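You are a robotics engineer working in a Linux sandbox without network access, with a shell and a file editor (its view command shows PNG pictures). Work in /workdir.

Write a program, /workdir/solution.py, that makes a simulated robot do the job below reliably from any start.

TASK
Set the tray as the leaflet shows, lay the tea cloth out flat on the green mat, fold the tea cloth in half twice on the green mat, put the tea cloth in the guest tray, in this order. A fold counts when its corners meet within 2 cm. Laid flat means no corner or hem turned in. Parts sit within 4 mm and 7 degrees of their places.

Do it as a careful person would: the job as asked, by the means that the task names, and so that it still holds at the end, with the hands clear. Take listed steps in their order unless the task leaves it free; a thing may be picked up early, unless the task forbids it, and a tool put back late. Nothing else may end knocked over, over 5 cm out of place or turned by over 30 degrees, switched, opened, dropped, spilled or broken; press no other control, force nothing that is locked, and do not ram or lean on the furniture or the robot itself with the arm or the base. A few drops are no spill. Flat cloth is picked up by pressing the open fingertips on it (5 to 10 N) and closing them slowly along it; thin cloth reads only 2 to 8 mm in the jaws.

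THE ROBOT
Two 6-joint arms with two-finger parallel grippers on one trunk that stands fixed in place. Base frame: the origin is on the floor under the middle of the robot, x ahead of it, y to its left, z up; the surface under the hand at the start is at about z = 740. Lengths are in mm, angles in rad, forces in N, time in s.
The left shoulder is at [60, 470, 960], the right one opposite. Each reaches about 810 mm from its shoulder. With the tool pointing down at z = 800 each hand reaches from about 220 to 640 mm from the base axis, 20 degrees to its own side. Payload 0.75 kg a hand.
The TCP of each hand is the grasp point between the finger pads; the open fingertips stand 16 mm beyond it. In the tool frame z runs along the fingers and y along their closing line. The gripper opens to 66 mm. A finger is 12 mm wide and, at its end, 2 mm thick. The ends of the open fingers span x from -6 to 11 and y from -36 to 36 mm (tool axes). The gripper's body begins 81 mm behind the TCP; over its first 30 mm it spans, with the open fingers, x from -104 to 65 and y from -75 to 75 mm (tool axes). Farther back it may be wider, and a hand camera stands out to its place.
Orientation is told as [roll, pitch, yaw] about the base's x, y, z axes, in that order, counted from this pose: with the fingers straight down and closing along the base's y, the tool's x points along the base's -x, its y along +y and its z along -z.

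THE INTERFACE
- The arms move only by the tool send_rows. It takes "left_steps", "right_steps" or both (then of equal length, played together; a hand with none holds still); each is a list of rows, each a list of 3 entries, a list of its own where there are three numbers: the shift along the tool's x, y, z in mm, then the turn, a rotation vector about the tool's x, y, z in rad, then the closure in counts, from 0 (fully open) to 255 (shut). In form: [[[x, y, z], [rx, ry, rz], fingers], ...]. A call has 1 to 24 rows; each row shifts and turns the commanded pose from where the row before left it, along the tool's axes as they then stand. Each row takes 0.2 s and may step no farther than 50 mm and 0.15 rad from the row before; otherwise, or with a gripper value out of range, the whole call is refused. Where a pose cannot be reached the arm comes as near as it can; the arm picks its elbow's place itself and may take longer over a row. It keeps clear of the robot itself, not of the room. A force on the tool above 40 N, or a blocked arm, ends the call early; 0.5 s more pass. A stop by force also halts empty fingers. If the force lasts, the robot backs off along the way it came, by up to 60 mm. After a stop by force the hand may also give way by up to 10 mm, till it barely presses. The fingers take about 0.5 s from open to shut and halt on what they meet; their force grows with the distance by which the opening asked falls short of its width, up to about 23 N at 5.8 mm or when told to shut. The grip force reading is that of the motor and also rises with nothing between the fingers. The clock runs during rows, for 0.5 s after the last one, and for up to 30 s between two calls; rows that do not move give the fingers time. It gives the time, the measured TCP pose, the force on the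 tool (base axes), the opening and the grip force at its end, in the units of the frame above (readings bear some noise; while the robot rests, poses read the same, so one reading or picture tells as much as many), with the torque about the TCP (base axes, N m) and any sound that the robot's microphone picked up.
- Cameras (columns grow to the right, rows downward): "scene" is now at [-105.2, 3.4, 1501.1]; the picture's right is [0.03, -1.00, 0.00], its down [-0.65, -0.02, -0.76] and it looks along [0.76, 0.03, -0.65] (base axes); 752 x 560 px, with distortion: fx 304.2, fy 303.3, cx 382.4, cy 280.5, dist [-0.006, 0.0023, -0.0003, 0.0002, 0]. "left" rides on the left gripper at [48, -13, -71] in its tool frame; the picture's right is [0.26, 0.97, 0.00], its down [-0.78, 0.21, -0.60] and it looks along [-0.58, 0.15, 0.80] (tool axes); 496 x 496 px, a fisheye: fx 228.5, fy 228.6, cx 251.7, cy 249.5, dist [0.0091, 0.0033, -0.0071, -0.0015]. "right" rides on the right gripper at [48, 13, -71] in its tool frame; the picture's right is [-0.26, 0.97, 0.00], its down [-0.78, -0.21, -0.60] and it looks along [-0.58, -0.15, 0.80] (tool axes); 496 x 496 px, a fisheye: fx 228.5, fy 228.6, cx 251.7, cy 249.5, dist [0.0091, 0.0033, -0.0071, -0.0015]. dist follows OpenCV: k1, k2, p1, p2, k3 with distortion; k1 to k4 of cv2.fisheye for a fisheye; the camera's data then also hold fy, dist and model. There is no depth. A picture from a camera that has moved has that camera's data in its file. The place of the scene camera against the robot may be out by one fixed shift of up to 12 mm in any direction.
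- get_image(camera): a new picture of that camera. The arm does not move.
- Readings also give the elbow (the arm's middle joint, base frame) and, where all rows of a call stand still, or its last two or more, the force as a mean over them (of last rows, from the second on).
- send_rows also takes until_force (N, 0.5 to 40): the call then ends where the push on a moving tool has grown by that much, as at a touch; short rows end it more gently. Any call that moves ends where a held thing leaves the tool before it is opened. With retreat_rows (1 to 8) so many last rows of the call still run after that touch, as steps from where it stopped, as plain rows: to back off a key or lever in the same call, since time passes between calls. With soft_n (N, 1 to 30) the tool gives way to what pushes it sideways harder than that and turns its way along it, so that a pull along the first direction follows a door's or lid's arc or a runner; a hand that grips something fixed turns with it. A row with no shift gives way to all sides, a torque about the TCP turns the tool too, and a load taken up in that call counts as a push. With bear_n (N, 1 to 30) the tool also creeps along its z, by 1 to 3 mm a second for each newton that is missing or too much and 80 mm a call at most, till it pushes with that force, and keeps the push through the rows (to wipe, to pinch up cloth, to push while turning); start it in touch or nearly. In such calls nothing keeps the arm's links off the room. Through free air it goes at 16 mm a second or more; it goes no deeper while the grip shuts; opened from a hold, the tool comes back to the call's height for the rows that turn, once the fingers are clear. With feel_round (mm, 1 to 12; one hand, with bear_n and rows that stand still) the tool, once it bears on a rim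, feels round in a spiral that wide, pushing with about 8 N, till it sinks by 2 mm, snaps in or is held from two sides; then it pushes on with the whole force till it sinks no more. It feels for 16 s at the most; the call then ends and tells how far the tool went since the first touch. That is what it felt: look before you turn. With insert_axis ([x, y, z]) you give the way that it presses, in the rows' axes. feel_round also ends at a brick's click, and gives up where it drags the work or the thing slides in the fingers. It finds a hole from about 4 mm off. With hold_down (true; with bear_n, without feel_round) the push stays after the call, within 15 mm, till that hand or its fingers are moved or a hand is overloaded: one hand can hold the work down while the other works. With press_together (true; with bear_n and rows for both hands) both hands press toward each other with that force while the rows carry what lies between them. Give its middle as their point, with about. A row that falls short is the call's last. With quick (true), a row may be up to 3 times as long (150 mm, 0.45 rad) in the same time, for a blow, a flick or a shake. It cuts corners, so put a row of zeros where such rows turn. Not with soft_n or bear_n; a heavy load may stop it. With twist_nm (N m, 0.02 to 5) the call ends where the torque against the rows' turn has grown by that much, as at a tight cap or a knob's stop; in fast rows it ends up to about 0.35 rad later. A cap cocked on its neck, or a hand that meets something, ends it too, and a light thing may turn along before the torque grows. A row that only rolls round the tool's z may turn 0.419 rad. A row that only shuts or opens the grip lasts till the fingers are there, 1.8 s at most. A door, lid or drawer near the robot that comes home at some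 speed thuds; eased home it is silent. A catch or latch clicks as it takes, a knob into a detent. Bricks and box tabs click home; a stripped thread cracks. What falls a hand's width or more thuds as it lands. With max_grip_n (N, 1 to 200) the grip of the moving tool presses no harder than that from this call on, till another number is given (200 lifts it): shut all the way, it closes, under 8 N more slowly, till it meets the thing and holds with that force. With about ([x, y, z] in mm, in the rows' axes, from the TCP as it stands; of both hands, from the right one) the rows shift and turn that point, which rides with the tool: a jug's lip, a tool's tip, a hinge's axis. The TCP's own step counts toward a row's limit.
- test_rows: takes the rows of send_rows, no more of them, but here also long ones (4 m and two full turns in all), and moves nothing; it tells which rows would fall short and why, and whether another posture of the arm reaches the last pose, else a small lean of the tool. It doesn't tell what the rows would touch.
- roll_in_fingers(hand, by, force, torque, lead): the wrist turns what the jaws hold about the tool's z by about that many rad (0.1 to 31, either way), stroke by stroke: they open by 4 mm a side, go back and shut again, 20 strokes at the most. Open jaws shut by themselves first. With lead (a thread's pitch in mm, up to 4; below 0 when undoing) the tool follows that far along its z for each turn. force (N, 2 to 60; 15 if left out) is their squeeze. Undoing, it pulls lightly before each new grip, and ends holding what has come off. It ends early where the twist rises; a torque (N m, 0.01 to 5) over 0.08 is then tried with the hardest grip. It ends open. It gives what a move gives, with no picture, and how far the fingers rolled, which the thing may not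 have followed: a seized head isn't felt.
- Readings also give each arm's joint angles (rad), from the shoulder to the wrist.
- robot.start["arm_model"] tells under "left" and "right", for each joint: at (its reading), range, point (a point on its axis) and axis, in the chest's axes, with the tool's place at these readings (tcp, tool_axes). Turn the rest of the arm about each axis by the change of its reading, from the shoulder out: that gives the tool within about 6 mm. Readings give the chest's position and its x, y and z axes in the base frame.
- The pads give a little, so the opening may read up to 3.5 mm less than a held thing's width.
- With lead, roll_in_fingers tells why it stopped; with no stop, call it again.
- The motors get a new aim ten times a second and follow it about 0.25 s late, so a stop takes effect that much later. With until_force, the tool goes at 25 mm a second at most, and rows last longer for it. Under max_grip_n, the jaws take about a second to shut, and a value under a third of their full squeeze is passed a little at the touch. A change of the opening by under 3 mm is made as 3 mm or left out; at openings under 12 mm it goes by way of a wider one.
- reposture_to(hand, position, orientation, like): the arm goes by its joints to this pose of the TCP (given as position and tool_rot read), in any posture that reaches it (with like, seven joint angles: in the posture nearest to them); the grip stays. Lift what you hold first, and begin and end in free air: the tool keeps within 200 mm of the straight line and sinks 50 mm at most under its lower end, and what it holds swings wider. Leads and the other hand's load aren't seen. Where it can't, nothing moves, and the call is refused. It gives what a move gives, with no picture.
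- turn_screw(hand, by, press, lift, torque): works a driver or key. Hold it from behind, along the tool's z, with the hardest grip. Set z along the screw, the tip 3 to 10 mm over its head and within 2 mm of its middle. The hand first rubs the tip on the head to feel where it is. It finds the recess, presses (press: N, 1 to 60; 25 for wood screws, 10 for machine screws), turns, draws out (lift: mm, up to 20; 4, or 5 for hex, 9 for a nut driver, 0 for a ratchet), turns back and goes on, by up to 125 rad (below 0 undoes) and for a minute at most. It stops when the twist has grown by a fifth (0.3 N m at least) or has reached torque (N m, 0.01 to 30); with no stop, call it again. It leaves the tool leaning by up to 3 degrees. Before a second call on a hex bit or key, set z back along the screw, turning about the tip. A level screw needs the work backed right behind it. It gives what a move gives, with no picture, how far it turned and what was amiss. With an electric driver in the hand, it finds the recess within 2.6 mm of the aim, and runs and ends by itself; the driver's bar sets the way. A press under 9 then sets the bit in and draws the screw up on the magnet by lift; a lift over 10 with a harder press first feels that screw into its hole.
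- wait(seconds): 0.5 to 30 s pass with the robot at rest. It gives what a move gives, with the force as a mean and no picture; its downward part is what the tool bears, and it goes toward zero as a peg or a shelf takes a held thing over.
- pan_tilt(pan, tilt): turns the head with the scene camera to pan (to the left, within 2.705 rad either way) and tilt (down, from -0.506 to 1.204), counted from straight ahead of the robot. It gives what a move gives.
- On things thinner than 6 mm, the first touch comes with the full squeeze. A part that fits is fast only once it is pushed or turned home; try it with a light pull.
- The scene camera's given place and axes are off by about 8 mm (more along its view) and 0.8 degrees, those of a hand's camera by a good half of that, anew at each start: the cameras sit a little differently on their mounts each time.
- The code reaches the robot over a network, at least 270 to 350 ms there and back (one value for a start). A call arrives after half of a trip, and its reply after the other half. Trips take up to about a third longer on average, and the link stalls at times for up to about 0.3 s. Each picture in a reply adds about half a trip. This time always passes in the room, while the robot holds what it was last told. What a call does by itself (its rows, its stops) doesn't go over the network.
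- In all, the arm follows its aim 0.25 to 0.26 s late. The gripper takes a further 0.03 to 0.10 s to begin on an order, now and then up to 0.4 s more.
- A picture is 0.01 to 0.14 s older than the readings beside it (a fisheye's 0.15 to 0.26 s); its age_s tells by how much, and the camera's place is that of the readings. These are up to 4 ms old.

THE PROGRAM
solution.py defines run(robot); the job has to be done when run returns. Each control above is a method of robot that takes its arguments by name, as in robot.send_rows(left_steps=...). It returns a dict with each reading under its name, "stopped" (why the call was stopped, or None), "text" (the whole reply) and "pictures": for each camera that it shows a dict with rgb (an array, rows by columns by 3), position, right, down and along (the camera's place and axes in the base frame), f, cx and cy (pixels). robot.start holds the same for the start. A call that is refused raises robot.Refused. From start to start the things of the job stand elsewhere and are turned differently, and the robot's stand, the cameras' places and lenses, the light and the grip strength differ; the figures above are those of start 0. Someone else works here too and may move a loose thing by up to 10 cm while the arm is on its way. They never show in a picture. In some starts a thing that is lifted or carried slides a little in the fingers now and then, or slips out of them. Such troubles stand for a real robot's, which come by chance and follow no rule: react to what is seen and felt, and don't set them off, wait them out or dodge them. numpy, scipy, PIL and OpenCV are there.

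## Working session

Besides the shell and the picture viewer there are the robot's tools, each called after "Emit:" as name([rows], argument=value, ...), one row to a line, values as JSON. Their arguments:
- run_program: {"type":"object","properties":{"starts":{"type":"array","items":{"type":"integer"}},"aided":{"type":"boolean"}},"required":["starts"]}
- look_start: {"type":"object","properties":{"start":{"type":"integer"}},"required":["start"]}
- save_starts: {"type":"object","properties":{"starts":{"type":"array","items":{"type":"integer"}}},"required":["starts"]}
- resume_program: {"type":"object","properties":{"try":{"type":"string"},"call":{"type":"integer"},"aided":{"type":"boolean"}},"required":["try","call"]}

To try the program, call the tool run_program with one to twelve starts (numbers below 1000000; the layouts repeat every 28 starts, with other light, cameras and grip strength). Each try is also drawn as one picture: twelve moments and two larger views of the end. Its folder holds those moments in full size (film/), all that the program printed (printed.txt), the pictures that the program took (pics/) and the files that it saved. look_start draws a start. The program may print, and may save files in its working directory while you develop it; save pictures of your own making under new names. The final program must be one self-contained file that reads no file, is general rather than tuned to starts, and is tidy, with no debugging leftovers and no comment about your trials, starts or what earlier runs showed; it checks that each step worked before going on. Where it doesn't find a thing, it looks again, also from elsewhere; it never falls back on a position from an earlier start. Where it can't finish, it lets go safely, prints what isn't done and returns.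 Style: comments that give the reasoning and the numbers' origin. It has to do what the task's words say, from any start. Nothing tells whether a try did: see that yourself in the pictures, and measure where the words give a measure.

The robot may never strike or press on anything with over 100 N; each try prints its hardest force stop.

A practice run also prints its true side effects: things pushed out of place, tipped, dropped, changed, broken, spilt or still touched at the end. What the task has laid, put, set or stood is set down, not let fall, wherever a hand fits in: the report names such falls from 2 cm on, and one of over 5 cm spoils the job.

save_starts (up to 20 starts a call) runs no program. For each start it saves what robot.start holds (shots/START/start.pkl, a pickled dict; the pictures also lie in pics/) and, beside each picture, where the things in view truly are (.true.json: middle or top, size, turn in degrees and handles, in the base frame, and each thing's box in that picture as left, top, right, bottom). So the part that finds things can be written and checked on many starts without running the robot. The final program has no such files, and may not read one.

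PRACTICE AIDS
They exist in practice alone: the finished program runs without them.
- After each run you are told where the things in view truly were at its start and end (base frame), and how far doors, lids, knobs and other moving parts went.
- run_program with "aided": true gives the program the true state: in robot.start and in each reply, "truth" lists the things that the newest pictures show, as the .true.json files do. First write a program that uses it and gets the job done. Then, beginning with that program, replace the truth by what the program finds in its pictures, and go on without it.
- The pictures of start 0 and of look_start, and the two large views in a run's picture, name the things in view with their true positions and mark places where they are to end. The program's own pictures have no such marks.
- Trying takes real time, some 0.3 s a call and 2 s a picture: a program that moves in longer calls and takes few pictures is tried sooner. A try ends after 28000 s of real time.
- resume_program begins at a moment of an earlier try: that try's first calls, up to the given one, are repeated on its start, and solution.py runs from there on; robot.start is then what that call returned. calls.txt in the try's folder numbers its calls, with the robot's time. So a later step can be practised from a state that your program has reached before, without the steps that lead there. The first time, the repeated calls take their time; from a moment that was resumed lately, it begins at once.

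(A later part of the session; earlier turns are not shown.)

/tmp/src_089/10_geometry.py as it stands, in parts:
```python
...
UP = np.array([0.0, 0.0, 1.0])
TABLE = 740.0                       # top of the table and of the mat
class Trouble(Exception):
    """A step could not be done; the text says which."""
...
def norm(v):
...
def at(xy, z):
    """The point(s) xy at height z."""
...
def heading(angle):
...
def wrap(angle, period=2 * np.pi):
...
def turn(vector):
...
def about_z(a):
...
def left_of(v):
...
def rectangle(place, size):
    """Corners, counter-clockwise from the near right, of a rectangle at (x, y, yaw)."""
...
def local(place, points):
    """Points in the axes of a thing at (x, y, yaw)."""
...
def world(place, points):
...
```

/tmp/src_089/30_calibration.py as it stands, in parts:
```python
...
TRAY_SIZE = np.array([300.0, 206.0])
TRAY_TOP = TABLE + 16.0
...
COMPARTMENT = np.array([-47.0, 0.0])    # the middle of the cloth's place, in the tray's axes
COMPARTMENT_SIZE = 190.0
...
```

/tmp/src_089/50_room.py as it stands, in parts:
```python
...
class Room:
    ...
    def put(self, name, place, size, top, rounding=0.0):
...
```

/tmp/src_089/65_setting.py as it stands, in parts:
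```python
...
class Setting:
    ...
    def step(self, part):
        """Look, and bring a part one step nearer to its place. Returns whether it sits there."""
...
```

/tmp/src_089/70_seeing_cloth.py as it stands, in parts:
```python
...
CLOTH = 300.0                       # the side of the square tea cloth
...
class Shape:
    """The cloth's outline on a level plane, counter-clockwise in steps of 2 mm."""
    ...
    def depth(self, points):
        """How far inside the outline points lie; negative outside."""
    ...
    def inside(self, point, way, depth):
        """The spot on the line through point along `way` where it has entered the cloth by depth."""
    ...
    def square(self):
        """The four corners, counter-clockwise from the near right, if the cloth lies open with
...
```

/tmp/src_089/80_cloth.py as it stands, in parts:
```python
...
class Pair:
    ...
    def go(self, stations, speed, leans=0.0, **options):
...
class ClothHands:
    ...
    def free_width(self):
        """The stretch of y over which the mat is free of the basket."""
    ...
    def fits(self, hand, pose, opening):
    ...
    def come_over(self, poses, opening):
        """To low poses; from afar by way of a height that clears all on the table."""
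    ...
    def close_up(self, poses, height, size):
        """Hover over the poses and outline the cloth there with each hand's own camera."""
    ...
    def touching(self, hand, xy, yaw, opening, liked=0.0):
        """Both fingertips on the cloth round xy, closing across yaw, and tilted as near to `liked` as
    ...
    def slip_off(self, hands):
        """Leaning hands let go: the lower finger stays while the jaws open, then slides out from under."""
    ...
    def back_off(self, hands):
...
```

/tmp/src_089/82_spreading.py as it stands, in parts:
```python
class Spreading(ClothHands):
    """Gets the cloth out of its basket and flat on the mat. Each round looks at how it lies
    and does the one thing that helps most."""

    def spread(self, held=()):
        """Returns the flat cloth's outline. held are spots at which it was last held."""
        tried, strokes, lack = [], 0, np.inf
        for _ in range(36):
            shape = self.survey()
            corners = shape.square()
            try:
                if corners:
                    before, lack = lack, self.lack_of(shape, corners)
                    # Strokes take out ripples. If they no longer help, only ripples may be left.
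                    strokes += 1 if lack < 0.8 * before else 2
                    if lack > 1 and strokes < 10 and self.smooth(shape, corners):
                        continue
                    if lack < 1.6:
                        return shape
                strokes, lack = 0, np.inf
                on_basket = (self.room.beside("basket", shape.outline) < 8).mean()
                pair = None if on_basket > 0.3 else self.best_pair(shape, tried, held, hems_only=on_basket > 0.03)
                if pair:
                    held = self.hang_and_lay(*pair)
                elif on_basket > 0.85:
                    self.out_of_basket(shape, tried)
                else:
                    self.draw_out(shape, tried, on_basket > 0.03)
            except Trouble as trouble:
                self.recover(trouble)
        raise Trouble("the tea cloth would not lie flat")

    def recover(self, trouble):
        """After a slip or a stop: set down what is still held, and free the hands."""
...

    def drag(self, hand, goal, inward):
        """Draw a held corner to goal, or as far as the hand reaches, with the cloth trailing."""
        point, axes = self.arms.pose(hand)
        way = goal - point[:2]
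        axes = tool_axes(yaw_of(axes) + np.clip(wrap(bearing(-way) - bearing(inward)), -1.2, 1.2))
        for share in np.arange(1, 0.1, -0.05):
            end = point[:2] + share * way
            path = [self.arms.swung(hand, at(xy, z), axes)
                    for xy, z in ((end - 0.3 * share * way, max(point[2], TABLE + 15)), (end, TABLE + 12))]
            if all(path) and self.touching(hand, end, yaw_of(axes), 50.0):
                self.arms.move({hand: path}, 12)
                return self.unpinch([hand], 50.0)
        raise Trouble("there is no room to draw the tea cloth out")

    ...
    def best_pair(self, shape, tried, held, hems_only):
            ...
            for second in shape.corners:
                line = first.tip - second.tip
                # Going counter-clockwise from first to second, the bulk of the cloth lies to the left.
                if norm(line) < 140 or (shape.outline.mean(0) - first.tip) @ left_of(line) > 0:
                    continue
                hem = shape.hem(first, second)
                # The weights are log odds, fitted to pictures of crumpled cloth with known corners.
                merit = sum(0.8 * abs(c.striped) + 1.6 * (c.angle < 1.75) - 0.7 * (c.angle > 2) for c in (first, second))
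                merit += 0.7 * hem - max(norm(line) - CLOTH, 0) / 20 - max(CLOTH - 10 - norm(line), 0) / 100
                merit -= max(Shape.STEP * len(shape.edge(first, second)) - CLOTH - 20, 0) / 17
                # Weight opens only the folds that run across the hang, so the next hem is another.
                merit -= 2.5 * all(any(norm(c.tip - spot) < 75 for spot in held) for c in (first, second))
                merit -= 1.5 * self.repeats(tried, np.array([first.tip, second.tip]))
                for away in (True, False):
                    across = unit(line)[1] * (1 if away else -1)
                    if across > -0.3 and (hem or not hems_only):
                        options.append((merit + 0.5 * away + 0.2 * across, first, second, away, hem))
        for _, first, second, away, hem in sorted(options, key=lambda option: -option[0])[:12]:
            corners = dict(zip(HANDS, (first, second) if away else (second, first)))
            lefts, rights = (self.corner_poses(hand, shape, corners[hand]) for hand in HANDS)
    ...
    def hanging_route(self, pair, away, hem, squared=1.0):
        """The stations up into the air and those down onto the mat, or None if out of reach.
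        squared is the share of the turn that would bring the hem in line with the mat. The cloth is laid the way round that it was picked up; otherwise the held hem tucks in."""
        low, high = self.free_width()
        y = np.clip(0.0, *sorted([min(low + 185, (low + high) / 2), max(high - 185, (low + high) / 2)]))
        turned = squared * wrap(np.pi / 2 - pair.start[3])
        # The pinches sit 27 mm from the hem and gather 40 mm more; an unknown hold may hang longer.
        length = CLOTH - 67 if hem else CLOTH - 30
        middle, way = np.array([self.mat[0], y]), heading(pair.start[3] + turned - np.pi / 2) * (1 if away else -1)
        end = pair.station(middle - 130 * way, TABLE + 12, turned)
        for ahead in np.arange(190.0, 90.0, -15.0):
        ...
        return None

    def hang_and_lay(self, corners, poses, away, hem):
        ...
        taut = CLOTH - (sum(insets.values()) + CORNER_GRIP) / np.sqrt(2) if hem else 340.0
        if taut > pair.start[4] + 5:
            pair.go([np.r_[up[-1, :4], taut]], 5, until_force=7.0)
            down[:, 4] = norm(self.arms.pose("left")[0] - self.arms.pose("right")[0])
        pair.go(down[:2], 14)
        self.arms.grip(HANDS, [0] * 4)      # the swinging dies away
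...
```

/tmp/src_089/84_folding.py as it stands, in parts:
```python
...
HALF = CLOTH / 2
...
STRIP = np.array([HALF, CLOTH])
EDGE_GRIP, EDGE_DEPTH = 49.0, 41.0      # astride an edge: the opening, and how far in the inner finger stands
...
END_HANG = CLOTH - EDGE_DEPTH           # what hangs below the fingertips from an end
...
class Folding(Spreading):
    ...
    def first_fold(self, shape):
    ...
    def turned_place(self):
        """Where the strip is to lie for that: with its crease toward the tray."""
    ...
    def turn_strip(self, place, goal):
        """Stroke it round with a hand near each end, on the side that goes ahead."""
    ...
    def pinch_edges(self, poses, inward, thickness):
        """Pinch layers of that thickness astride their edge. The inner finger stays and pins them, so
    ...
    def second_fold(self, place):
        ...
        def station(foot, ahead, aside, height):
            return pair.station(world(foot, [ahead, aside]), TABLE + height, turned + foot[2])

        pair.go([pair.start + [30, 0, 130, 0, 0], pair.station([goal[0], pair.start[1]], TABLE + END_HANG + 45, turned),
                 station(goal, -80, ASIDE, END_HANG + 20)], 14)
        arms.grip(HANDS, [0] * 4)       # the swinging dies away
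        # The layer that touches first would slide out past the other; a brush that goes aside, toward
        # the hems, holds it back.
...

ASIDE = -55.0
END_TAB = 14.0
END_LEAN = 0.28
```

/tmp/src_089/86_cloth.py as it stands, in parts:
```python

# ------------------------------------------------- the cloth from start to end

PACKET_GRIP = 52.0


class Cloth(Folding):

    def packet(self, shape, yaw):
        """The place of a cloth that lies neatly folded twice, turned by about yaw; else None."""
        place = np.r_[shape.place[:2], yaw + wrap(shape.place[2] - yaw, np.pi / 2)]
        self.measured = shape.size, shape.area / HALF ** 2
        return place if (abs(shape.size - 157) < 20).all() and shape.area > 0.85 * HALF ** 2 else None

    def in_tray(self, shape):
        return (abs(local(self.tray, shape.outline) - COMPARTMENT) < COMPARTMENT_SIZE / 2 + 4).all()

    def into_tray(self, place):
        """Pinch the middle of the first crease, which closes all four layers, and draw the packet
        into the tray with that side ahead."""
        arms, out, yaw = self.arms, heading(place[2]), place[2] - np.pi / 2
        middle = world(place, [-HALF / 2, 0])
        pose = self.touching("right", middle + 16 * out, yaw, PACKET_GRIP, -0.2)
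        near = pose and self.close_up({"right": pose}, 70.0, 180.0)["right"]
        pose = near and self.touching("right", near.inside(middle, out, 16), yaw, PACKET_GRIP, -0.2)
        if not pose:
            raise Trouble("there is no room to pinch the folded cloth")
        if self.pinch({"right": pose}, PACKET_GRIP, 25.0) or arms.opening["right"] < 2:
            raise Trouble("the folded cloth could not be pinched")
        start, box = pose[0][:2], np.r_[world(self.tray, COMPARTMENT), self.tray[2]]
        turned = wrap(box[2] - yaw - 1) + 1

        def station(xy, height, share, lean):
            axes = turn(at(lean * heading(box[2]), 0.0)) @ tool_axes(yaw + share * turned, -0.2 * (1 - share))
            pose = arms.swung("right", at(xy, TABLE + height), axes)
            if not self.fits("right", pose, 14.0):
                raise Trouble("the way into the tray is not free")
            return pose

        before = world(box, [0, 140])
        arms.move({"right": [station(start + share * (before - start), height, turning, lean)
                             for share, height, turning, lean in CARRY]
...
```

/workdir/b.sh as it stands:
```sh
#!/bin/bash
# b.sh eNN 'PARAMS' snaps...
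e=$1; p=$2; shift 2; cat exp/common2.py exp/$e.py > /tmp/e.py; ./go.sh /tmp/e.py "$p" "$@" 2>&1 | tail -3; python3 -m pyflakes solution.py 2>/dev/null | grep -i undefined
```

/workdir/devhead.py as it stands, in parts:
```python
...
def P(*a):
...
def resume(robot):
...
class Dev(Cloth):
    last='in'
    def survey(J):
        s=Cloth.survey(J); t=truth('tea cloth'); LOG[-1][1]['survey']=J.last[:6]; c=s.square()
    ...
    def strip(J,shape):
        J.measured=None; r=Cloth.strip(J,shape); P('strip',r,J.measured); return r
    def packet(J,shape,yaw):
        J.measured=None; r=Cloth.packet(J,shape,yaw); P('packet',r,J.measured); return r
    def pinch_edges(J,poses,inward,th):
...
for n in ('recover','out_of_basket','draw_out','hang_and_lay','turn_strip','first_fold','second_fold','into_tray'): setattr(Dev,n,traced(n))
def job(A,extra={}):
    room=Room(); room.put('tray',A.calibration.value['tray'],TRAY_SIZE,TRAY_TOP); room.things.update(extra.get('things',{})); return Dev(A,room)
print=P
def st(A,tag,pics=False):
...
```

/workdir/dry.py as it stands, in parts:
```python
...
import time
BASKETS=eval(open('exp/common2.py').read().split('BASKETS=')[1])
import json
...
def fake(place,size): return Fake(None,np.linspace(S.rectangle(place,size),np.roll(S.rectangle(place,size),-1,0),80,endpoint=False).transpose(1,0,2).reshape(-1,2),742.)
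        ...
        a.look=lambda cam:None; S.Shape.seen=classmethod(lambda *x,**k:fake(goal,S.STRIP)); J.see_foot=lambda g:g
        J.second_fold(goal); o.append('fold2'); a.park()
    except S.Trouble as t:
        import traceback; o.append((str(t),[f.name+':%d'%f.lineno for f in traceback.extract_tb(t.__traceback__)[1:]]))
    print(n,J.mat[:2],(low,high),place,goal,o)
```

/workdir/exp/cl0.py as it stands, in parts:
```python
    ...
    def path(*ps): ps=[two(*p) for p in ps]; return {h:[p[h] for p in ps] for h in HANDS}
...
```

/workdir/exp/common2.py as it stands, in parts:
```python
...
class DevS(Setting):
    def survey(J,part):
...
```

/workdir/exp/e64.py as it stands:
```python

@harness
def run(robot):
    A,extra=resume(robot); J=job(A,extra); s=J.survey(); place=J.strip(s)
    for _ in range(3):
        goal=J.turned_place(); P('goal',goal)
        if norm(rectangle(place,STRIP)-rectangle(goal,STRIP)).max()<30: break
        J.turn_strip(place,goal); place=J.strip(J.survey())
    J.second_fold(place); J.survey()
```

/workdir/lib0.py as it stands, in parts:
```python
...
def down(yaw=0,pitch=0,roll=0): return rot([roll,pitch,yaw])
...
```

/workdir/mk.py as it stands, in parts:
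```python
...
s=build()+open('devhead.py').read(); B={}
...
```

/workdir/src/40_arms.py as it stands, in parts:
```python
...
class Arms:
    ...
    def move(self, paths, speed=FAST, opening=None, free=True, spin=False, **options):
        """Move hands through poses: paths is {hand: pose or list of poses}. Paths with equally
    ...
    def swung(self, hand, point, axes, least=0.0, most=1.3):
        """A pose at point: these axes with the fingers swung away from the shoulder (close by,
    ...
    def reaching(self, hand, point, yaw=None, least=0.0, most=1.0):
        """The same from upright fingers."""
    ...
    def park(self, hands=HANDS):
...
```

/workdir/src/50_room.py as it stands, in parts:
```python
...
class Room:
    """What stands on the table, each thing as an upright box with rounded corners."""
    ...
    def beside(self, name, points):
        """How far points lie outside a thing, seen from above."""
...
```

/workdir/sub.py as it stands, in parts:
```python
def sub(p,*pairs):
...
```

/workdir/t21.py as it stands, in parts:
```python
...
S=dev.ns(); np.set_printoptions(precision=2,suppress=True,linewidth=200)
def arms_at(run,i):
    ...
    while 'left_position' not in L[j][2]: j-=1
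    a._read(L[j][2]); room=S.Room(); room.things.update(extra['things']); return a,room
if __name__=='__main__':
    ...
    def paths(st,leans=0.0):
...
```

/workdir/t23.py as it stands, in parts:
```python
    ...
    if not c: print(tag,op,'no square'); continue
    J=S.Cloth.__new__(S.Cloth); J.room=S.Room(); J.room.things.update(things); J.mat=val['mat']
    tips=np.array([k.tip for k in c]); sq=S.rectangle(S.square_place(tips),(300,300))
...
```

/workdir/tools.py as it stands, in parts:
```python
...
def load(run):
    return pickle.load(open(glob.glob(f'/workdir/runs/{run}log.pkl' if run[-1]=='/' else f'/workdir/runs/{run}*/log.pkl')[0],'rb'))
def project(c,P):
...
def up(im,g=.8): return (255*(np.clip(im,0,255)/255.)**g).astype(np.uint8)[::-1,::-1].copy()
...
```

```bash
cd /workdir && cat > /tmp/ed1.py <<'E'
import sys; sys.path.insert(0,'/workdir')
from sub import *
p='src/82_spreading.py'
sub(p,('''        tried, strokes, lack = [], 0, np.inf
        for _ in range(36):
            shape = self.survey()
            corners = shape.square()
            try:
                if corners:
''','''        tried, strokes, lack = [], 0, np.inf
        for _ in range(36):
            shape = self.survey()
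            corners = shape.square()
            on_basket = (self.room.beside("basket", shape.outline) < 8).mean()
            try:
                if on_basket < 0.3 and self.make_room(shape):
                    continue
                if corners:
'''),
('''                on_basket = (self.room.beside("basket", shape.outline) < 8).mean()
                pair = None''','''                pair = None'''),
('''    def drag(self, hand, goal, inward):
''','''    def make_room(self, shape):
        """An empty basket that stands on the mat, and leaves the hands no room beside the cloth,
        is nudged aside from within: once, and by 35 mm only. Returns whether it was."""
        if self.nudged or np.ptp(self.free_width()) > CLOTH + 65:
            return False
        place = self.room.things["basket"][0]
        way = left_of(heading(wrap(place[2], np.pi / 2)))
        line = place[:2] + np.arange(150.0)[:, None] * way
        # Wall and finger together take up 15 mm.
        touch = line[np.argmax(self.room.beside("basket", line) > 0)] - 15 * way
        start, end = (self.arms.reaching("left", at(touch + ahead * way, TABLE + 16), 0.0) for ahead in (-25, 35))
        if not start or not end or shape.depth(start[0][:2]) > -15:
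            return False
        self.nudged = True
        self.come_over({"left": (start[0] + 50 * UP, start[1])}, 0.0)
        self.arms.move({"left": [start, end, (end[0] - at(12 * way, 0.0), end[1])]}, 6)
        self.back_off(["left"])
        return True

    def drag(self, hand, goal, inward):
'''),
('''                merit += 0.7 * hem - max(norm(line) - CLOTH, 0) / 20 - max(CLOTH - 10 - norm(line), 0) / 100
''','''                merit += 0.7 * hem - max(norm(line) - CLOTH, 0) / 20
                # On a cloth that lies nearly open, a short side ends in a tuck: that has to hang free.
                merit -= max(CLOTH - 10 - norm(line), 0) / (12 if shape.area > 0.72 * CLOTH ** 2 else 100)
'''),
('''        if taut > pair.start[4] + 5:
            pair.go([np.r_[up[-1, :4], taut]], 5, until_force=7.0)
            down[:, 4] = norm(self.arms.pose("left")[0] - self.arms.pose("right")[0])
''','''        for span in np.arange(taut, pair.start[4] + 5, -15.0):
            if pair.paths([np.r_[station[:4], span] for station in np.r_[up[-1:], down]]):
                pair.go([np.r_[up[-1, :4], span]], 5, until_force=7.0)
                down[:, 4] = np.clip(norm(self.arms.pose("left")[0] - self.arms.pose("right")[0]), pair.start[4], span)
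                break
'''),
('''        squared is the share of the turn that would bring the hem in line with the mat. The cloth is laid the way round that it was picked up; otherwise the held hem tucks in."""''',
'''        squared is the share of the turn that would bring the hem in line with the mat. The cloth
        is laid the way round that it was picked up; otherwise the held hem tucks in."""'''),
('''    and does the one thing that helps most."""

''','''    and does the one thing that helps most."""
    nudged = False

'''))
p='src/84_folding.py'
sub(p,('''            return pair.station(world(foot, [ahead, aside]), TABLE + height, turned + foot[2])

        pair.go([pair.start + [30, 0, 130, 0, 0], pair.station([goal[0], pair.start[1]], TABLE + END_HANG + 45, turned),
''','''            return pair.station(world(foot, [ahead, aside]), TABLE + height, turned + foot[2])

        # The tilted hands have crept together while pinching; slack between them would stay as a hump.
        pair.start[4] = END_SPAN
        pair.go([pair.start + [30, 0, 130, 0, 0], pair.station([goal[0], pair.start[1]], TABLE + END_HANG + 45, turned),
'''),('END_TAB = 14.0\n','END_TAB = 29.0\nEND_SPAN = 112.0\n'),('ASIDE = -55.0','ASIDE = -75.0'))
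open('src/86_cloth.py','w').write('''

# ------------------------------------------------- the cloth from start to end

class Cloth(Folding):

    def packet(self, shape):
        """The place of a cloth that lies neatly folded twice; else None."""
        self.measured = shape.size, shape.area / HALF ** 2
        return shape.place if (abs(shape.size - 157) < 22).all() and shape.area > 0.85 * HALF ** 2 else None

    def in_tray(self, shape):
        return (abs(local(self.tray, shape.outline) - COMPARTMENT) < COMPARTMENT_SIZE / 2 + 4).all()

    def into_tray(self, place, width):
        """Pinch the middle of the side toward the tray, where the first crease closes all four layers,
        and draw the packet into the tray with that side ahead. Lifted clear, it would fall open."""
        arms, inward = self.arms, left_of(heading(place[2]))

        def astride(edge):
            pose = self.touching("right", edge + (EDGE_DEPTH - EDGE_GRIP / 2) * inward, place[2], EDGE_GRIP)
            if pose is None:
                raise Trouble("there is no room to pinch the folded cloth")
            return {"right": pose}

        edge = world(place, [0, -width / 2])
        near = self.close_up(astride(edge), 70.0, 240.0)["right"]
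        if near is None:
            raise Trouble("the folded cloth is not where it was")
        start, axes = self.pinch_edges(astride(near.inside(edge, inward, 0.0)), inward, 4.4)["right"]
        if arms.opening["right"] < 2.8:
            raise Trouble("the folded cloth could not be pinched")
        box = np.r_[world(self.tray, COMPARTMENT), self.tray[2]]

        def station(xy, height, share, lean):
            swing = turn(at(lean * heading(box[2]), 0.0)) @ about_z(share * wrap(box[2] - place[2]))
            pose = arms.swung("right", at(xy, TABLE + height), swing @ axes)
            if not self.fits("right", pose, 14.0):
                raise Trouble("the way into the tray is not free")
            return pose

        # In line with the tray first, so that the packet trails straight over its rim.
        before = world(box, [0, min(150.0, local(box, start)[1] - 20)])
        arms.move({"right": [station(start[:2] + share * (before - start[:2]), height, share, lean) for share, height, lean in CARRY]
                   + [station(world(box, [0, y]), height, 1, lean) for y, height, lean in STOW]}, 10)
        self.slip_off(["right"])

    def fold_and_stow(self):
        """Each round looks at the cloth and takes the next step. A fold that has gone awry is
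        opened again by laying the cloth out anew."""
        folds = 0
        for _ in range(ROUNDS):
            try:
                shape = self.survey()
                packet = self.packet(shape) if folds == 2 else None
                strip = self.strip(shape) if folds else None
                if packet is not None and self.in_tray(shape):
                    return
                if packet is not None:
                    self.into_tray(packet, shape.size[1])
                elif strip is None:
                    folds = 0
                    shape = self.spread()
                    folds = 1
                    self.first_fold(shape)
                elif norm(rectangle(strip, STRIP) - rectangle(self.turned_place(), STRIP)).max() > 30:
                    self.turn_strip(strip, self.turned_place())
                else:
                    folds = 2
                    self.second_fold(strip)
            except Trouble as trouble:
                self.recover(trouble)
        raise Trouble("the tea cloth is not folded and in the tray")


ROUNDS = 20
CARRY = ((0.3, 30, 0.2), (0.65, 40, 0.4), (1.0, 50, 0.55))
STOW = ((60, 55, 0.65), (-10, 42, 0.72), (-47, 24, 0.72))
''')
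sub('exp/common2.py',('''    def packet(J,shape,yaw):
        J.measured=None; r=Cloth.packet(J,shape,yaw); P('packet',r,J.measured); return r''','''    def packet(J,shape):
        J.measured=None; r=Cloth.packet(J,shape); P('packet',r,J.measured,'in tray',local(J.tray,shape.outline).min(0)-COMPARTMENT,local(J.tray,shape.outline).max(0)-COMPARTMENT)
        if r is None or J.last=='into_tray' and not J.in_tray(shape): raise TimeoutError
        return r
    def make_room(J,shape):
        w=J.free_width(); r=Cloth.make_room(J,shape)
        if r: P('> make_room',w,J.room.things['basket'][0]); J.last='room'
        return r'''),
("J.measured=None; r=Cloth.strip(J,shape); P('strip',r,J.measured); return r","J.measured=None; r=Cloth.strip(J,shape); P('strip',r,J.measured)\n        if r is None and J.last in('stroke','first_fold','recover') and J.stop: raise TimeoutError\n        return r"),
("    last='in'\n","    last='in'; stop=False\n"),
("J.room.things.update" if False else "def job(A,extra={}):\n    room=Room(); room.put('tray',A.calibration.value['tray'],TRAY_SIZE,TRAY_TOP); room.things.update(extra.get('things',{})); return Dev(A,room)",
"def job(A,extra={}):\n    room=Room(); room.things.update({k:(p,2*(s+r) if OLD else s,t,r) for k,(p,s,t,r) in extra.get('things',{}).items()}); room.put('tray',A.calibration.value['tray'],TRAY_SIZE,TRAY_TOP); return Dev(A,room)\nOLD=False"))
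sub('t21.py',("room.things.update(extra['things']); return a,room","room.things.update({k:(p,2*(s+r) if run<'090' else s,t,r) for k,(p,s,t,r) in extra['things'].items()}); return a,room"))
sub('dry.py',("J.second_fold(goal); o.append('fold2'); a.park()","J.second_fold(goal); o.append('fold2'); a.park()\n        pk=np.array([max(350.,J.mat[0]-165)+50,goal[1]-10,0.05]); S.Shape.seen=classmethod(lambda *x,**k:fake(pk,(155,155))); J.into_tray(pk,155); o.append('tray'); a.park(); o.append(J.make_room(fake(pk,(155,155)))); a.park()"),
("print(n,J.mat[:2],(low,high),place,goal,o)","print(n,J.mat[:2],int(high-low),o[1:] or o)"))
open('exp/e65.py','w').write('''
@harness
def run(robot):
    A,extra=resume(robot); J=job(A,extra); s=J.survey(); place=J.strip(s)
    for _ in range(3):
        goal=J.turned_place(); P('goal',goal)
        if norm(rectangle(place,STRIP)-rectangle(goal,STRIP)).max()<30: break
        J.turn_strip(place,goal); place=J.strip(J.survey())
    J.second_fold(place); s=J.survey(); J.into_tray(s.place,s.size[1]); s=J.survey(); J.packet(s)
''')
E
python3 /tmp/ed1.py; python3 dry.py; cat go.sh
```

```text
0 [465.  30.] (np.float64(-170.0), np.float64(218.0)) [403.  45.   0.] [460.   -15.     1.57] [('turn', [[347.0, -18.0], [538.0, -13.0]]), 'fold2']
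1 [465. -70.] (np.float64(-270.0), np.float64(130.0)) [403. -32.   0.] [460.   -15.     1.57] [('turn', [[316.0, 13.0], [544.0, -78.0]]), 'fold2']
2 [415.  80.] (np.float64(-120.0), np.float64(190.0)) [403.  35.   0.] [440.   -15.     1.57] [('turn', [[305.0, -37.0], [536.0, 6.0]]), 'fold2']
3 [465. -70.] (np.float64(-270.0), np.float64(126.0)) [403. -36.   0.] [460.   -15.     1.57] [('turn', [[316.0, 12.0], [544.0, -80.0]]), 'fold2']
4 [465. -70.] (np.float64(-270.0), np.float64(130.0)) [403. -32.   0.] [460.   -15.     1.57] [('turn', [[316.0, 18.0], [544.0, -73.0]]), 'fold2']
5 [465. -70.] (np.float64(-270.0), np.float64(104.0)) [403. -58.   0.] [460.   -15.     1.57] [('turn', [[369.0, -37.0], [525.0, -23.0]]), 'fold2']
6 [465.  30.] (np.float64(-170.0), np.float64(168.0)) [403.   6.   0.] [460.   -15.     1.57] [('turn', [[372.0, -18.0], [526.0, -25.0]]), 'fold2']
7 [515. -70.] (np.float64(-270.0), np.float64(130.0)) [418. -32.   0.] [460.   -15.     1.57] [('turn', [[323.0, 18.0], [549.0, -74.0]]), 'fold2']
8 [465. -70.] (np.float64(-270.0), np.float64(56.0)) [ 403. -106.    0.] [460.   -59.     1.57] [('turn', [[334.0, -87.0], [557.0, -32.0]]), 'fold2']
9 [465.  30.] (np.float64(-170.0), np.float64(224.0)) [403.  45.   0.] [460.   -15.     1.57] [('turn', [[347.0, -18.0], [538.0, -13.0]]), 'fold2']
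10 [465.  30.] (np.float64(-170.0), np.float64(176.0)) [403.  14.   0.] [460.   -15.     1.57] [('turn', [[372.0, -18.0], [526.0, -25.0]]), 'fold2']
11 [465. -70.] (np.float64(-270.0), np.float64(116.0)) [403. -46.   0.] [460.   -15.     1.57] [('turn', [[367.0, -38.0], [525.0, -23.0]]), 'fold2']
12 [465. -70.] (np.float64(-270.0), np.float64(98.0)) [403. -64.   0.] [460.   -17.     1.57] [('turn', [[325.0, -20.0], [554.0, -14.0]]), 'fold2']
13 [465. -70.] (np.float64(-270.0), np.float64(130.0)) [403. -32.   0.] [460.   -15.     1.57] [('turn', [[316.0, 13.0], [544.0, -78.0]]), 'fold2']
14 [465. -70.] (np.float64(-270.0), np.float64(130.0)) [403. -32.   0.] [460.   -15.     1.57] [('turn', [[316.0, 18.0], [544.0, -73.0]]), 'fold2']
15 [ 415. -120.] (np.float64(-320.0), np.float64(80.0)) [403. -82.   0.] [440.   -35.     1.57] [('turn', [[316.0, -71.0], [538.0, -10.0]]), 'fold2']
16 [465.  30.] (np.float64(-170.0), np.float64(182.0)) [403.  20.   0.] [460.   -15.     1.57] [('turn', [[347.0, -18.0], [538.0, -13.0]]), 'fold2']
17 [465. -20.] (np.float64(-220.0), np.float64(168.0)) [403.   6.   0.] [460.   -15.     1.57] [('turn', [[372.0, -18.0], [526.0, -25.0]]), 'fold2']
18 [465.  30.] (np.float64(-170.0), np.float64(230.0)) [403.  45.   0.] [460.   -15.     1.57] [('turn', [[347.0, -18.0], [538.0, -13.0]]), 'fold2']
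19 [465. -70.] (np.float64(-270.0), np.float64(82.0)) [403. -80.   0.] [460.   -33.     1.57] [('turn', [[325.0, -35.0], [556.0, -28.0]]), 'fold2']
20 [465. -70.] (np.float64(-270.0), np.float64(130.0)) [403. -32.   0.] [460.   -15.     1.57] [('turn', [[316.0, 18.0], [544.0, -73.0]]), 'fold2']
21 [465. -70.] (np.float64(-270.0), np.float64(130.0)) [403. -32.   0.] [460.   -15.     1.57] [('turn', [[316.0, 13.0], [544.0, -78.0]]), 'fold2']
22 [465.  30.] (np.float64(-170.0), np.float64(230.0)) [403.  45.   0.] [460.   -15.     1.57] [('turn', [[347.0, -18.0], [538.0, -13.0]]), 'fold2']
23 [ 415. -170.] (np.float64(-370.0), np.float64(-24.0)) [ 403. -186.    0.] [ 440.   -139.      1.57] [('turn', [[307.0, -151.0], [552.0, -101.0]]), 'fold2']
24 [465. -70.] (np.float64(-270.0), np.float64(68.0)) [403. -94.   0.] [460.   -47.     1.57] [('turn', [[343.0, -91.0], [582.0, -5.0]]), 'fold2']
25 [ 415. -120.] (np.float64(-320.0), np.float64(54.0)) [ 403. -108.    0.] [440.   -61.     1.57] [('turn', [[313.0, -92.0], [542.0, -32.0]]), 'fold2']
26 [465. -70.] (np.float64(-270.0), np.float64(130.0)) [403. -32.   0.] [460.   -15.     1.57] [('turn', [[316.0, 13.0], [544.0, -78.0]]), 'fold2']
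27 [465. -70.] (np.float64(-270.0), np.float64(118.0)) [403. -44.   0.] [460.   -15.     1.57] [('turn', [[365.0, -38.0], [525.0, -23.0]]), 'fold2']
#!/bin/bash
# go.sh exp.py 'PARAMS' snaps...
f=$1; p=$2; shift 2; (echo "$p"; cat $f) > /tmp/cur.py; python3 mk.py /tmp/cur.py "$@"Traceback (most recent call last):
  File "/tmp/ed1.py", line 156, in <module>
    sub('exp/common2.py',('''    def packet(J,shape,yaw):
    ~~~^^^^^^^^^^^^^^^^^^^^^^^^^^^^^^^^^^^^^^^^^^^^^^^^^^
            J.measured=None; r=Cloth.packet(J,shape,yaw); P('packet',r,J.measured); return r''','''    def packet(J,shape):
            ^^^^^^^^^^^^^^^^^^^^^^^^^^^^^^^^^^^^^^^^^^^^^^^^^^^^^^^^^^^^^^^^^^^^^^^^^^^^^^^^^^^^^^^^^^^^^^^^^^^^^^^^^^^^^^^
    ...<9 lines>...
    ("J.room.things.update" if False else "def job(A,extra={}):\n    room=Room(); room.put('tray',A.calibration.value['tray'],TRAY_SIZE,TRAY_TOP); room.things.update(extra.get('things',{})); return Dev(A,room)",
    ^^^^^^^^^^^^^^^^^^^^^^^^^^^^^^^^^^^^^^^^^^^^^^^^^^^^^^^^^^^^^^^^^^^^^^^^^^^^^^^^^^^^^^^^^^^^^^^^^^^^^^^^^^^^^^^^^^^^^^^^^^^^^^^^^^^^^^^^^^^^^^^^^^^^^^^^^^^^^^^^^^^^^^^^^^^^^^^^^^^^^^^^^^^^^^^^^^^^^^^^^^^^^^^
    "def job(A,extra={}):\n    room=Room(); room.things.update({k:(p,2*(s+r) if OLD else s,t,r) for k,(p,s,t,r) in extra.get('things',{}).items()}); room.put('tray',A.calibration.value['tray'],TRAY_SIZE,TRAY_TOP); return Dev(A,room)\nOLD=False"))
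    ^^^^^^^^^^^^^^^^^^^^^^^^^^^^^^^^^^^^^^^^^^^^^^^^^^^^^^^^^^^^^^^^^^^^^^^^^^^^^^^^^^^^^^^^^^^^^^^^^^^^^^^^^^^^^^^^^^^^^^^^^^^^^^^^^^^^^^^^^^^^^^^^^^^^^^^^^^^^^^^^^^^^^^^^^^^^^^^^^^^^^^^^^^^^^^^^^^^^^^^^^^^^^^^^^^^^^^^^^^^^^^^^^^^^^^^^^^^^^^^^^^
  File "/workdir/sub.py", line 4, in sub
    assert s.count(a)==1,(p,a,s.count(a)); s=s.replace(a,b)
           ^^^^^^^^^^^^^
AssertionError: ('exp/common2.py', "    def packet(J,shape,yaw):\n        J.measured=None; r=Cloth.packet(J,shape,yaw); P('packet',r,J.measured); return r", 0)
```

```bash
cd /workdir && python3 - <<'E'
s=open('/tmp/ed1.py').read()
i=s.index("sub('exp/common2.py'"); t="import sys; sys.path.insert(0,'/workdir')\nfrom sub import *\n"+s[i:]
import re
print(repr(open('exp/common2.py').read()[open('exp/common2.py').read().index('    def packet'):][:200]))
open('/tmp/ed2.py','w').write(t)
E
grep -n "def packet" -A2 exp/common2.py devhead.py; wc -l devhead.py exp/common2.py; cat mk.py
```

```text
devhead.py:79:    def packet(J,shape,yaw):
devhead.py-80-        J.measured=None; r=Cloth.packet(J,shape,yaw); P('packet',r,J.measured); return r
devhead.py-81-    def pinch_edges(J,poses,inward,th):
 103 devhead.py
  41 exp/common2.py
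 144 total
"mk.py exp.py [run_dir:call ...]: dev build; snapshots are keyed by the robot's time and left position"
import sys,pickle,base64,glob; from dev import build
s=build()+open('devhead.py').read(); B={}
for a in sys.argv[2:]:
    d,c=a.split(':'); c=int(c); sn=pickle.load(open(f'runs/{d}/snap.pkl','rb'))
    B[a]=(c,pickle.loads(sn[c])[0]['q']['left'].tolist(),base64.b64encode(sn[c]))
s+='BLOBS=%r\n'%B
s+=open(sys.argv[1]).read(); compile(s,'s','exec'); open('solution.py','w').write(s)Traceback (most recent call last):
  File "<stdin>", line 4, in <module>
ValueError: substring not found
```

```bash
cd /workdir && python3 - <<'E'
s=open('/tmp/ed1.py').read()
i=s.index("sub('exp/common2.py'"); t="import sys; sys.path.insert(0,'/workdir')\nfrom sub import *\n"+s[i:].replace("sub('exp/common2.py'","sub('devhead.py'")
exec(t)
E
python3 dry.py && ./b.sh e65 'OLD=True' 085_start14:113 && grep -n "^OLD" solution.py
```

```text
0 [465.  30.] 388 ['fold2', 'tray', False]
1 [465. -70.] 400 ['fold2', 'tray', False]
2 [415.  80.] 310 ['fold2', 'tray', True]
3 [465. -70.] 396 ['fold2', 'tray', False]
4 [465. -70.] 400 ['fold2', 'tray', False]
5 [465. -70.] 374 ['fold2', 'tray', False]
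6 [465.  30.] 338 ['fold2', 'tray', True]
7 [515. -70.] 400 ['fold2', 'tray', False]
8 [465. -70.] 326 ['fold2', 'tray', True]
9 [465.  30.] 394 ['fold2', 'tray', False]
10 [465.  30.] 346 ['fold2', 'tray', True]
11 [465. -70.] 386 ['fold2', 'tray', False]
12 [465. -70.] 368 ['fold2', 'tray', False]
13 [465. -70.] 400 ['fold2', 'tray', False]
14 [465. -70.] 400 ['fold2', 'tray', False]
15 [ 415. -120.] 400 ['fold2', 'tray', False]
16 [465.  30.] 352 ['fold2', 'tray', True]
17 [465. -20.] 388 ['fold2', 'tray', False]
18 [465.  30.] 400 ['fold2', 'tray', False]
19 [465. -70.] 352 ['fold2', 'tray', True]
20 [465. -70.] 400 ['fold2', 'tray', False]
21 [465. -70.] 400 ['fold2', 'tray', False]
22 [465.  30.] 400 ['fold2', 'tray', False]
23 [ 415. -170.] 346 ['fold2', 'tray', True]
24 [465. -70.] 338 ['fold2', 'tray', True]
25 [ 415. -120.] 374 ['fold2', 'tray', False]
26 [465. -70.] 400 ['fold2', 'tray', False]
27 [465. -70.] 388 ['fold2', 'tray', False]
```

```bash
cd /workdir && grep -n "OLD=" solution.py | cut -c1-80; sed -i 's/^OLD=False$/OLD=False/' devhead.py; tail -60 solution.py | grep -n "^OLD\|^LIMIT" 
```

```text
2464:OLD=False
2472:OLD=True
2:OLD=False
10:OLD=True
```

Emit:
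resume_program(try="085_start14", call=113, aided=true)

```text
start 14: the program ran to its end; ended at 441 s after 69 calls; force stops 0; side effects: none; picture: runs/090_start14/film.png
truly, at the start (base frame, mm): drip bowl middle [545.0, 394.0, 755.0], turned 175.0 degrees; tea mug middle [604.0, 204.0, 777.0], turned -75.0 degrees; tea infuser middle [726.0, 281.0, 764.0], turned 142.0 degrees; mug lid middle [609.0, 306.0, 754.0], turned -152.0 degrees; tea cloth middle [392.0, 307.0, 760.0], its own corners [[312.0, 383.0, 750.0], [327.0, 214.0, 749.0], [462.0, 222.0, 745.0], [467.0, 399.0, 745.0]], 32% lying open; green mat top [465.0, -70.0, 740.0], turned -90.0 degrees; tray top [413.0, -400.0, 746.0], turned -90.0 degrees; bamboo basket middle [394.0, 307.0, 755.0], turned -87.0 degrees
truly, at the end (base frame, mm): drip bowl middle [545.0, 394.0, 755.0], turned 175.0 degrees; tea mug middle [604.0, 204.0, 777.0], turned -75.0 degrees; tea infuser middle [726.0, 281.0, 764.0], turned 142.0 degrees; mug lid middle [609.0, 306.0, 754.0], turned -152.0 degrees; tea cloth middle [414.0, -411.0, 754.0], its own corners [[353.0, -347.0, 759.0], [329.0, -356.0, 747.0], [364.0, -310.0, 748.0], [343.0, -351.0, 754.0]], 29% lying open; green mat top [465.0, -70.0, 740.0], turned -90.0 degrees; tray top [413.0, -400.0, 746.0], turned -90.0 degrees; guest tray middle [460.0, -400.0, 748.0], turned 180.0 degrees; bamboo basket middle [394.0, 307.0, 755.0], turned -87.0 degrees
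```

```bash
cd /workdir; ls -d runs/09*; cut -c1-330 runs/090_start14/out.txt | tail -32
```

```text
runs/090_start14
[131] goal [460.  -15.    1.6]
[131] > second_fold
[135] edge aim [('l', [[-19.0, 16.0], [-27.0, 17.0]]), ('r', [[116.0, -14.0], [123.0, -15.0]])]
[141] press ('l', 'x 2.8 y -0.9 z 1.9 roll -2.6 tilt 19 F 10 up -0') ('r', 'x 1.6 y 0.2 z 3.0 roll 2.7 tilt 19 F 10 up -2')
[145] pinched tips [[348, 36, 761], [340, -58, 762]] w [4.4, 4.3] C [[350, 57, 777], [607, 44, 741], [607, 45, 744], [348, 55, 775]] [257, 259, 3, 1] 786.00
[145] in hand [[-13.0, 2.0, -20.0], [-15.0, -0.0, -22.0]]
[153] foot goal [350. -15.   0.] seen [331.1 -31.7   0.1] 0.06 true [[501, 58, 888], [324, 10, 741], [324, 44, 744], [498, 56, 883]] [183, 174, 4, 34]
[156] down tips [[358, 24, 755], [362, -86, 751]] w [3.2, 5.0] C [[354, 43, 771], [326, 11, 741], [328, 45, 743], [353, 41, 766]] [43, 25, 2, 34] 790.00
[162] SURVEY second_fold t 390 area 0.26 box 169 161 0.27 796.00 [[333, 33, 757], [326, 10, 741], [329, 45, 742], [324, 25, 750]] [24, 21, 12, 35, 13, 15]
[162] SNAP
[162] > into_tray
[165] edge aim [('r', [[69.0, 100.0], [69.0, 116.0]])]
[168] press ('r', 'x -1.0 y 0.2 z 2.5 roll 5.4 tilt 5 F 12 up 0')
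[172] pinched tips [[287, 641, 984], [405, -66, 761]] w [59.2, 4.1] C [[332, 20, 754], [325, -4, 741], [328, 41, 741], [322, 13, 748]] [25, 29, 12, 45] 807.00
[172] in hand [[72.0, 71.0, 20.0], [62.0, 94.0, 7.0]]
[176] down tips [[287, 641, 984], [413, -446, 764]] w [59.2, 4.1] C [[353, -347, 759], [328, -356, 747], [363, -311, 749], [342, -351, 754]] [27, 45, 12, 57] 799.00
[182] SURVEY into_tray t 440 area 0.31 box 172 190 0.29 793.00 [[353, -347, 759], [329, -356, 747], [364, -310, 748], [343, -351, 754]] [26, 46, 11, 58, 39, 15]
[182] SNAP
[182] packet None (array([172.4, 190.9]), 1.226002767025576) in tray [ -78.6 -109.3] [92.4 83.7]
[182] Traceback (most recent call last):
  File "solution.py", line 2394, in go
    try: f(Rec(robot))
         ~^^^^^^^^^^^^
  File "solution.py", line 2522, in run
    J.second_fold(place); s=J.survey(); J.into_tray(s.place,s.size[1]); s=J.survey(); J.packet(s)
                                                                                      ~~~~~~~~^^^
  File "solution.py", line 2441, in packet
    if r is None or J.last=='into_tray' and not J.in_tray(shape): raise TimeoutError
                                                                  ^^^^^^^^^^^^^^^^^^
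TimeoutError

[182] real 293.66
```

```bash
cd /workdir && cat t26.py; python3 t26.py 090_start14:pinc,edge,foot,down,seco,into
```

```text
"t26.py run_dir:i,j ... : hand pictures as they are, scene pictures zoomed on the cloth"
import sys; from tools import *
ims=[]
for spec in sys.argv[1:]:
    run,idx=spec.split(':'); run+='/'; L=load(run)
    idx=[i for i,(n,k,r) in enumerate(L) if n=='get_image' and k.get('survey','')[:4] in idx.split(',')] if not idx[0].isdigit() else map(int,idx.split(','))
    for i in idx:
        n,k,r=L[i]; c=r['pictures'][k['camera']]
        if k['camera']=='scene':
            t=[t for t in r['truth'] if t['name']=='tea cloth'][0]; m=np.array(t['centre'],float); im=lookat(c,m,330,400)
        else: im=cv2.resize(c['rgb'][40:420,60:440],(400,400),interpolation=cv2.INTER_CUBIC)
        im=(255*(im/255.)**.65).astype(np.uint8).copy(); cv2.putText(im,'%s %d %s'%(run,i,k.get('survey','')),(3,14),0,.5,(255,255,0),1); ims.append(im)
sheet(ims,4,'a')
```

View /workdir/v/a.png

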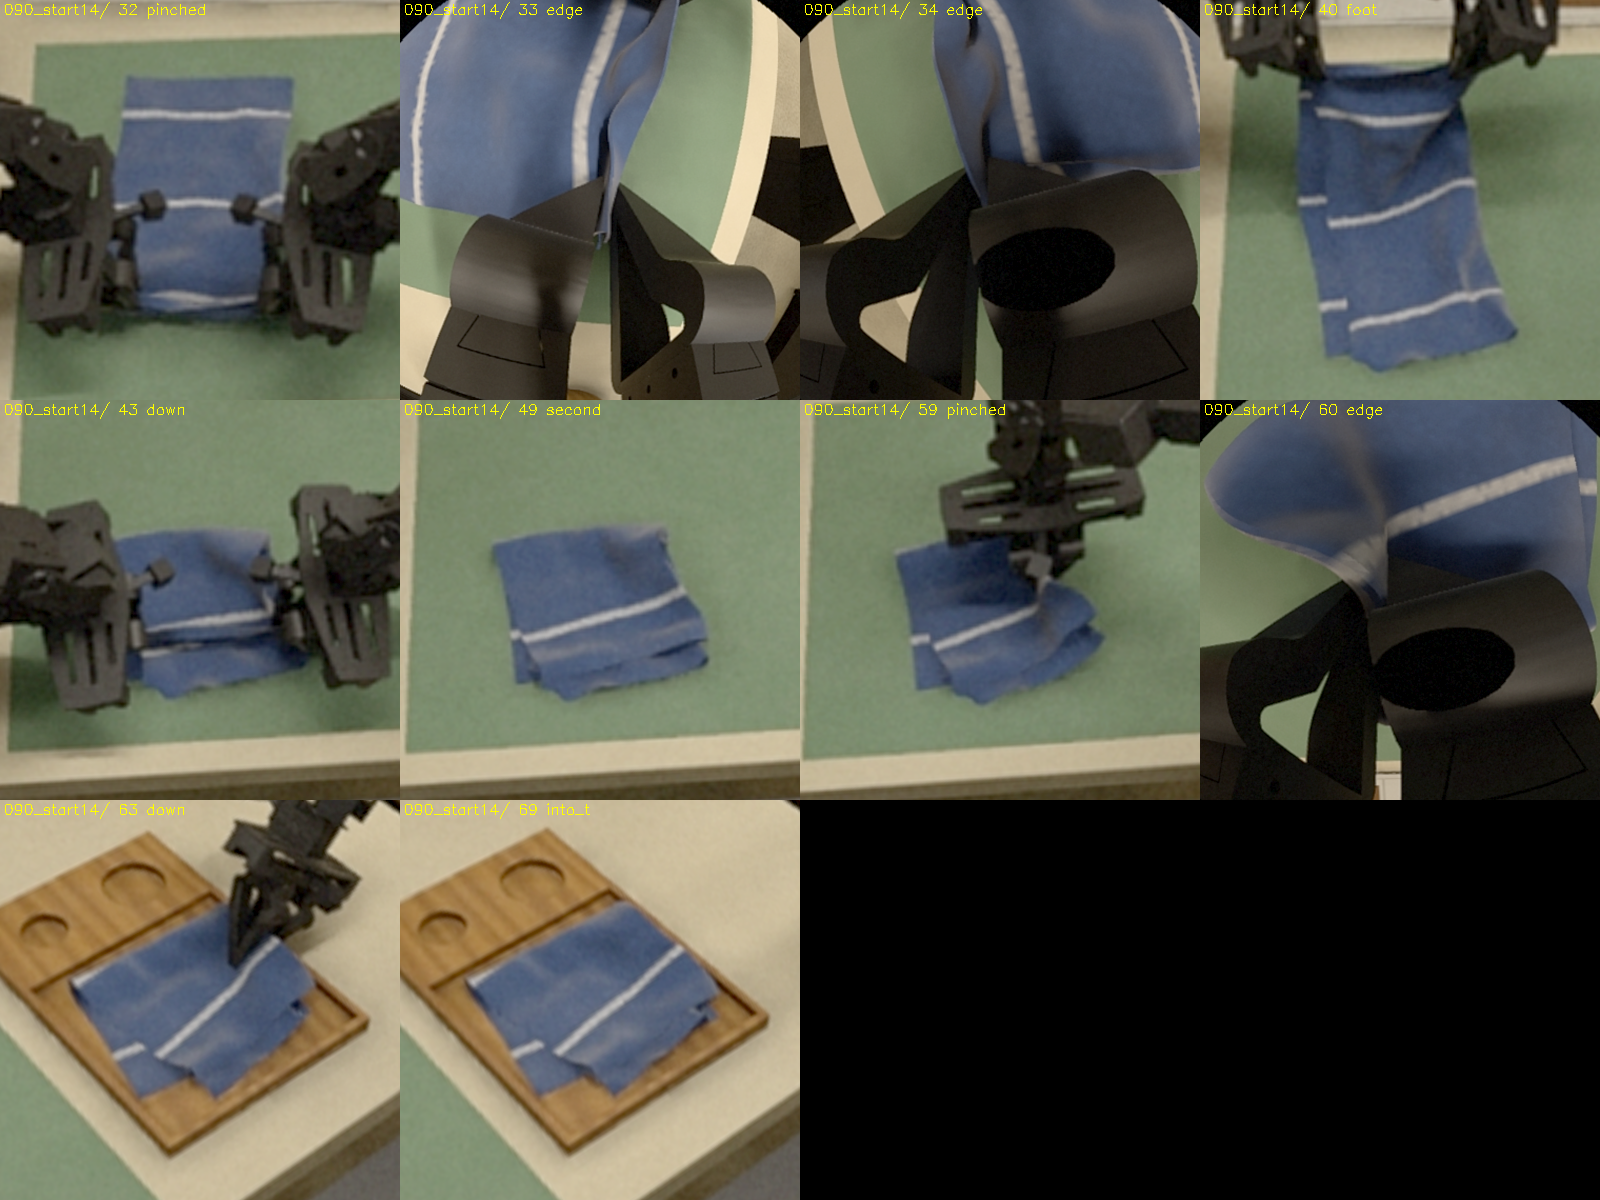

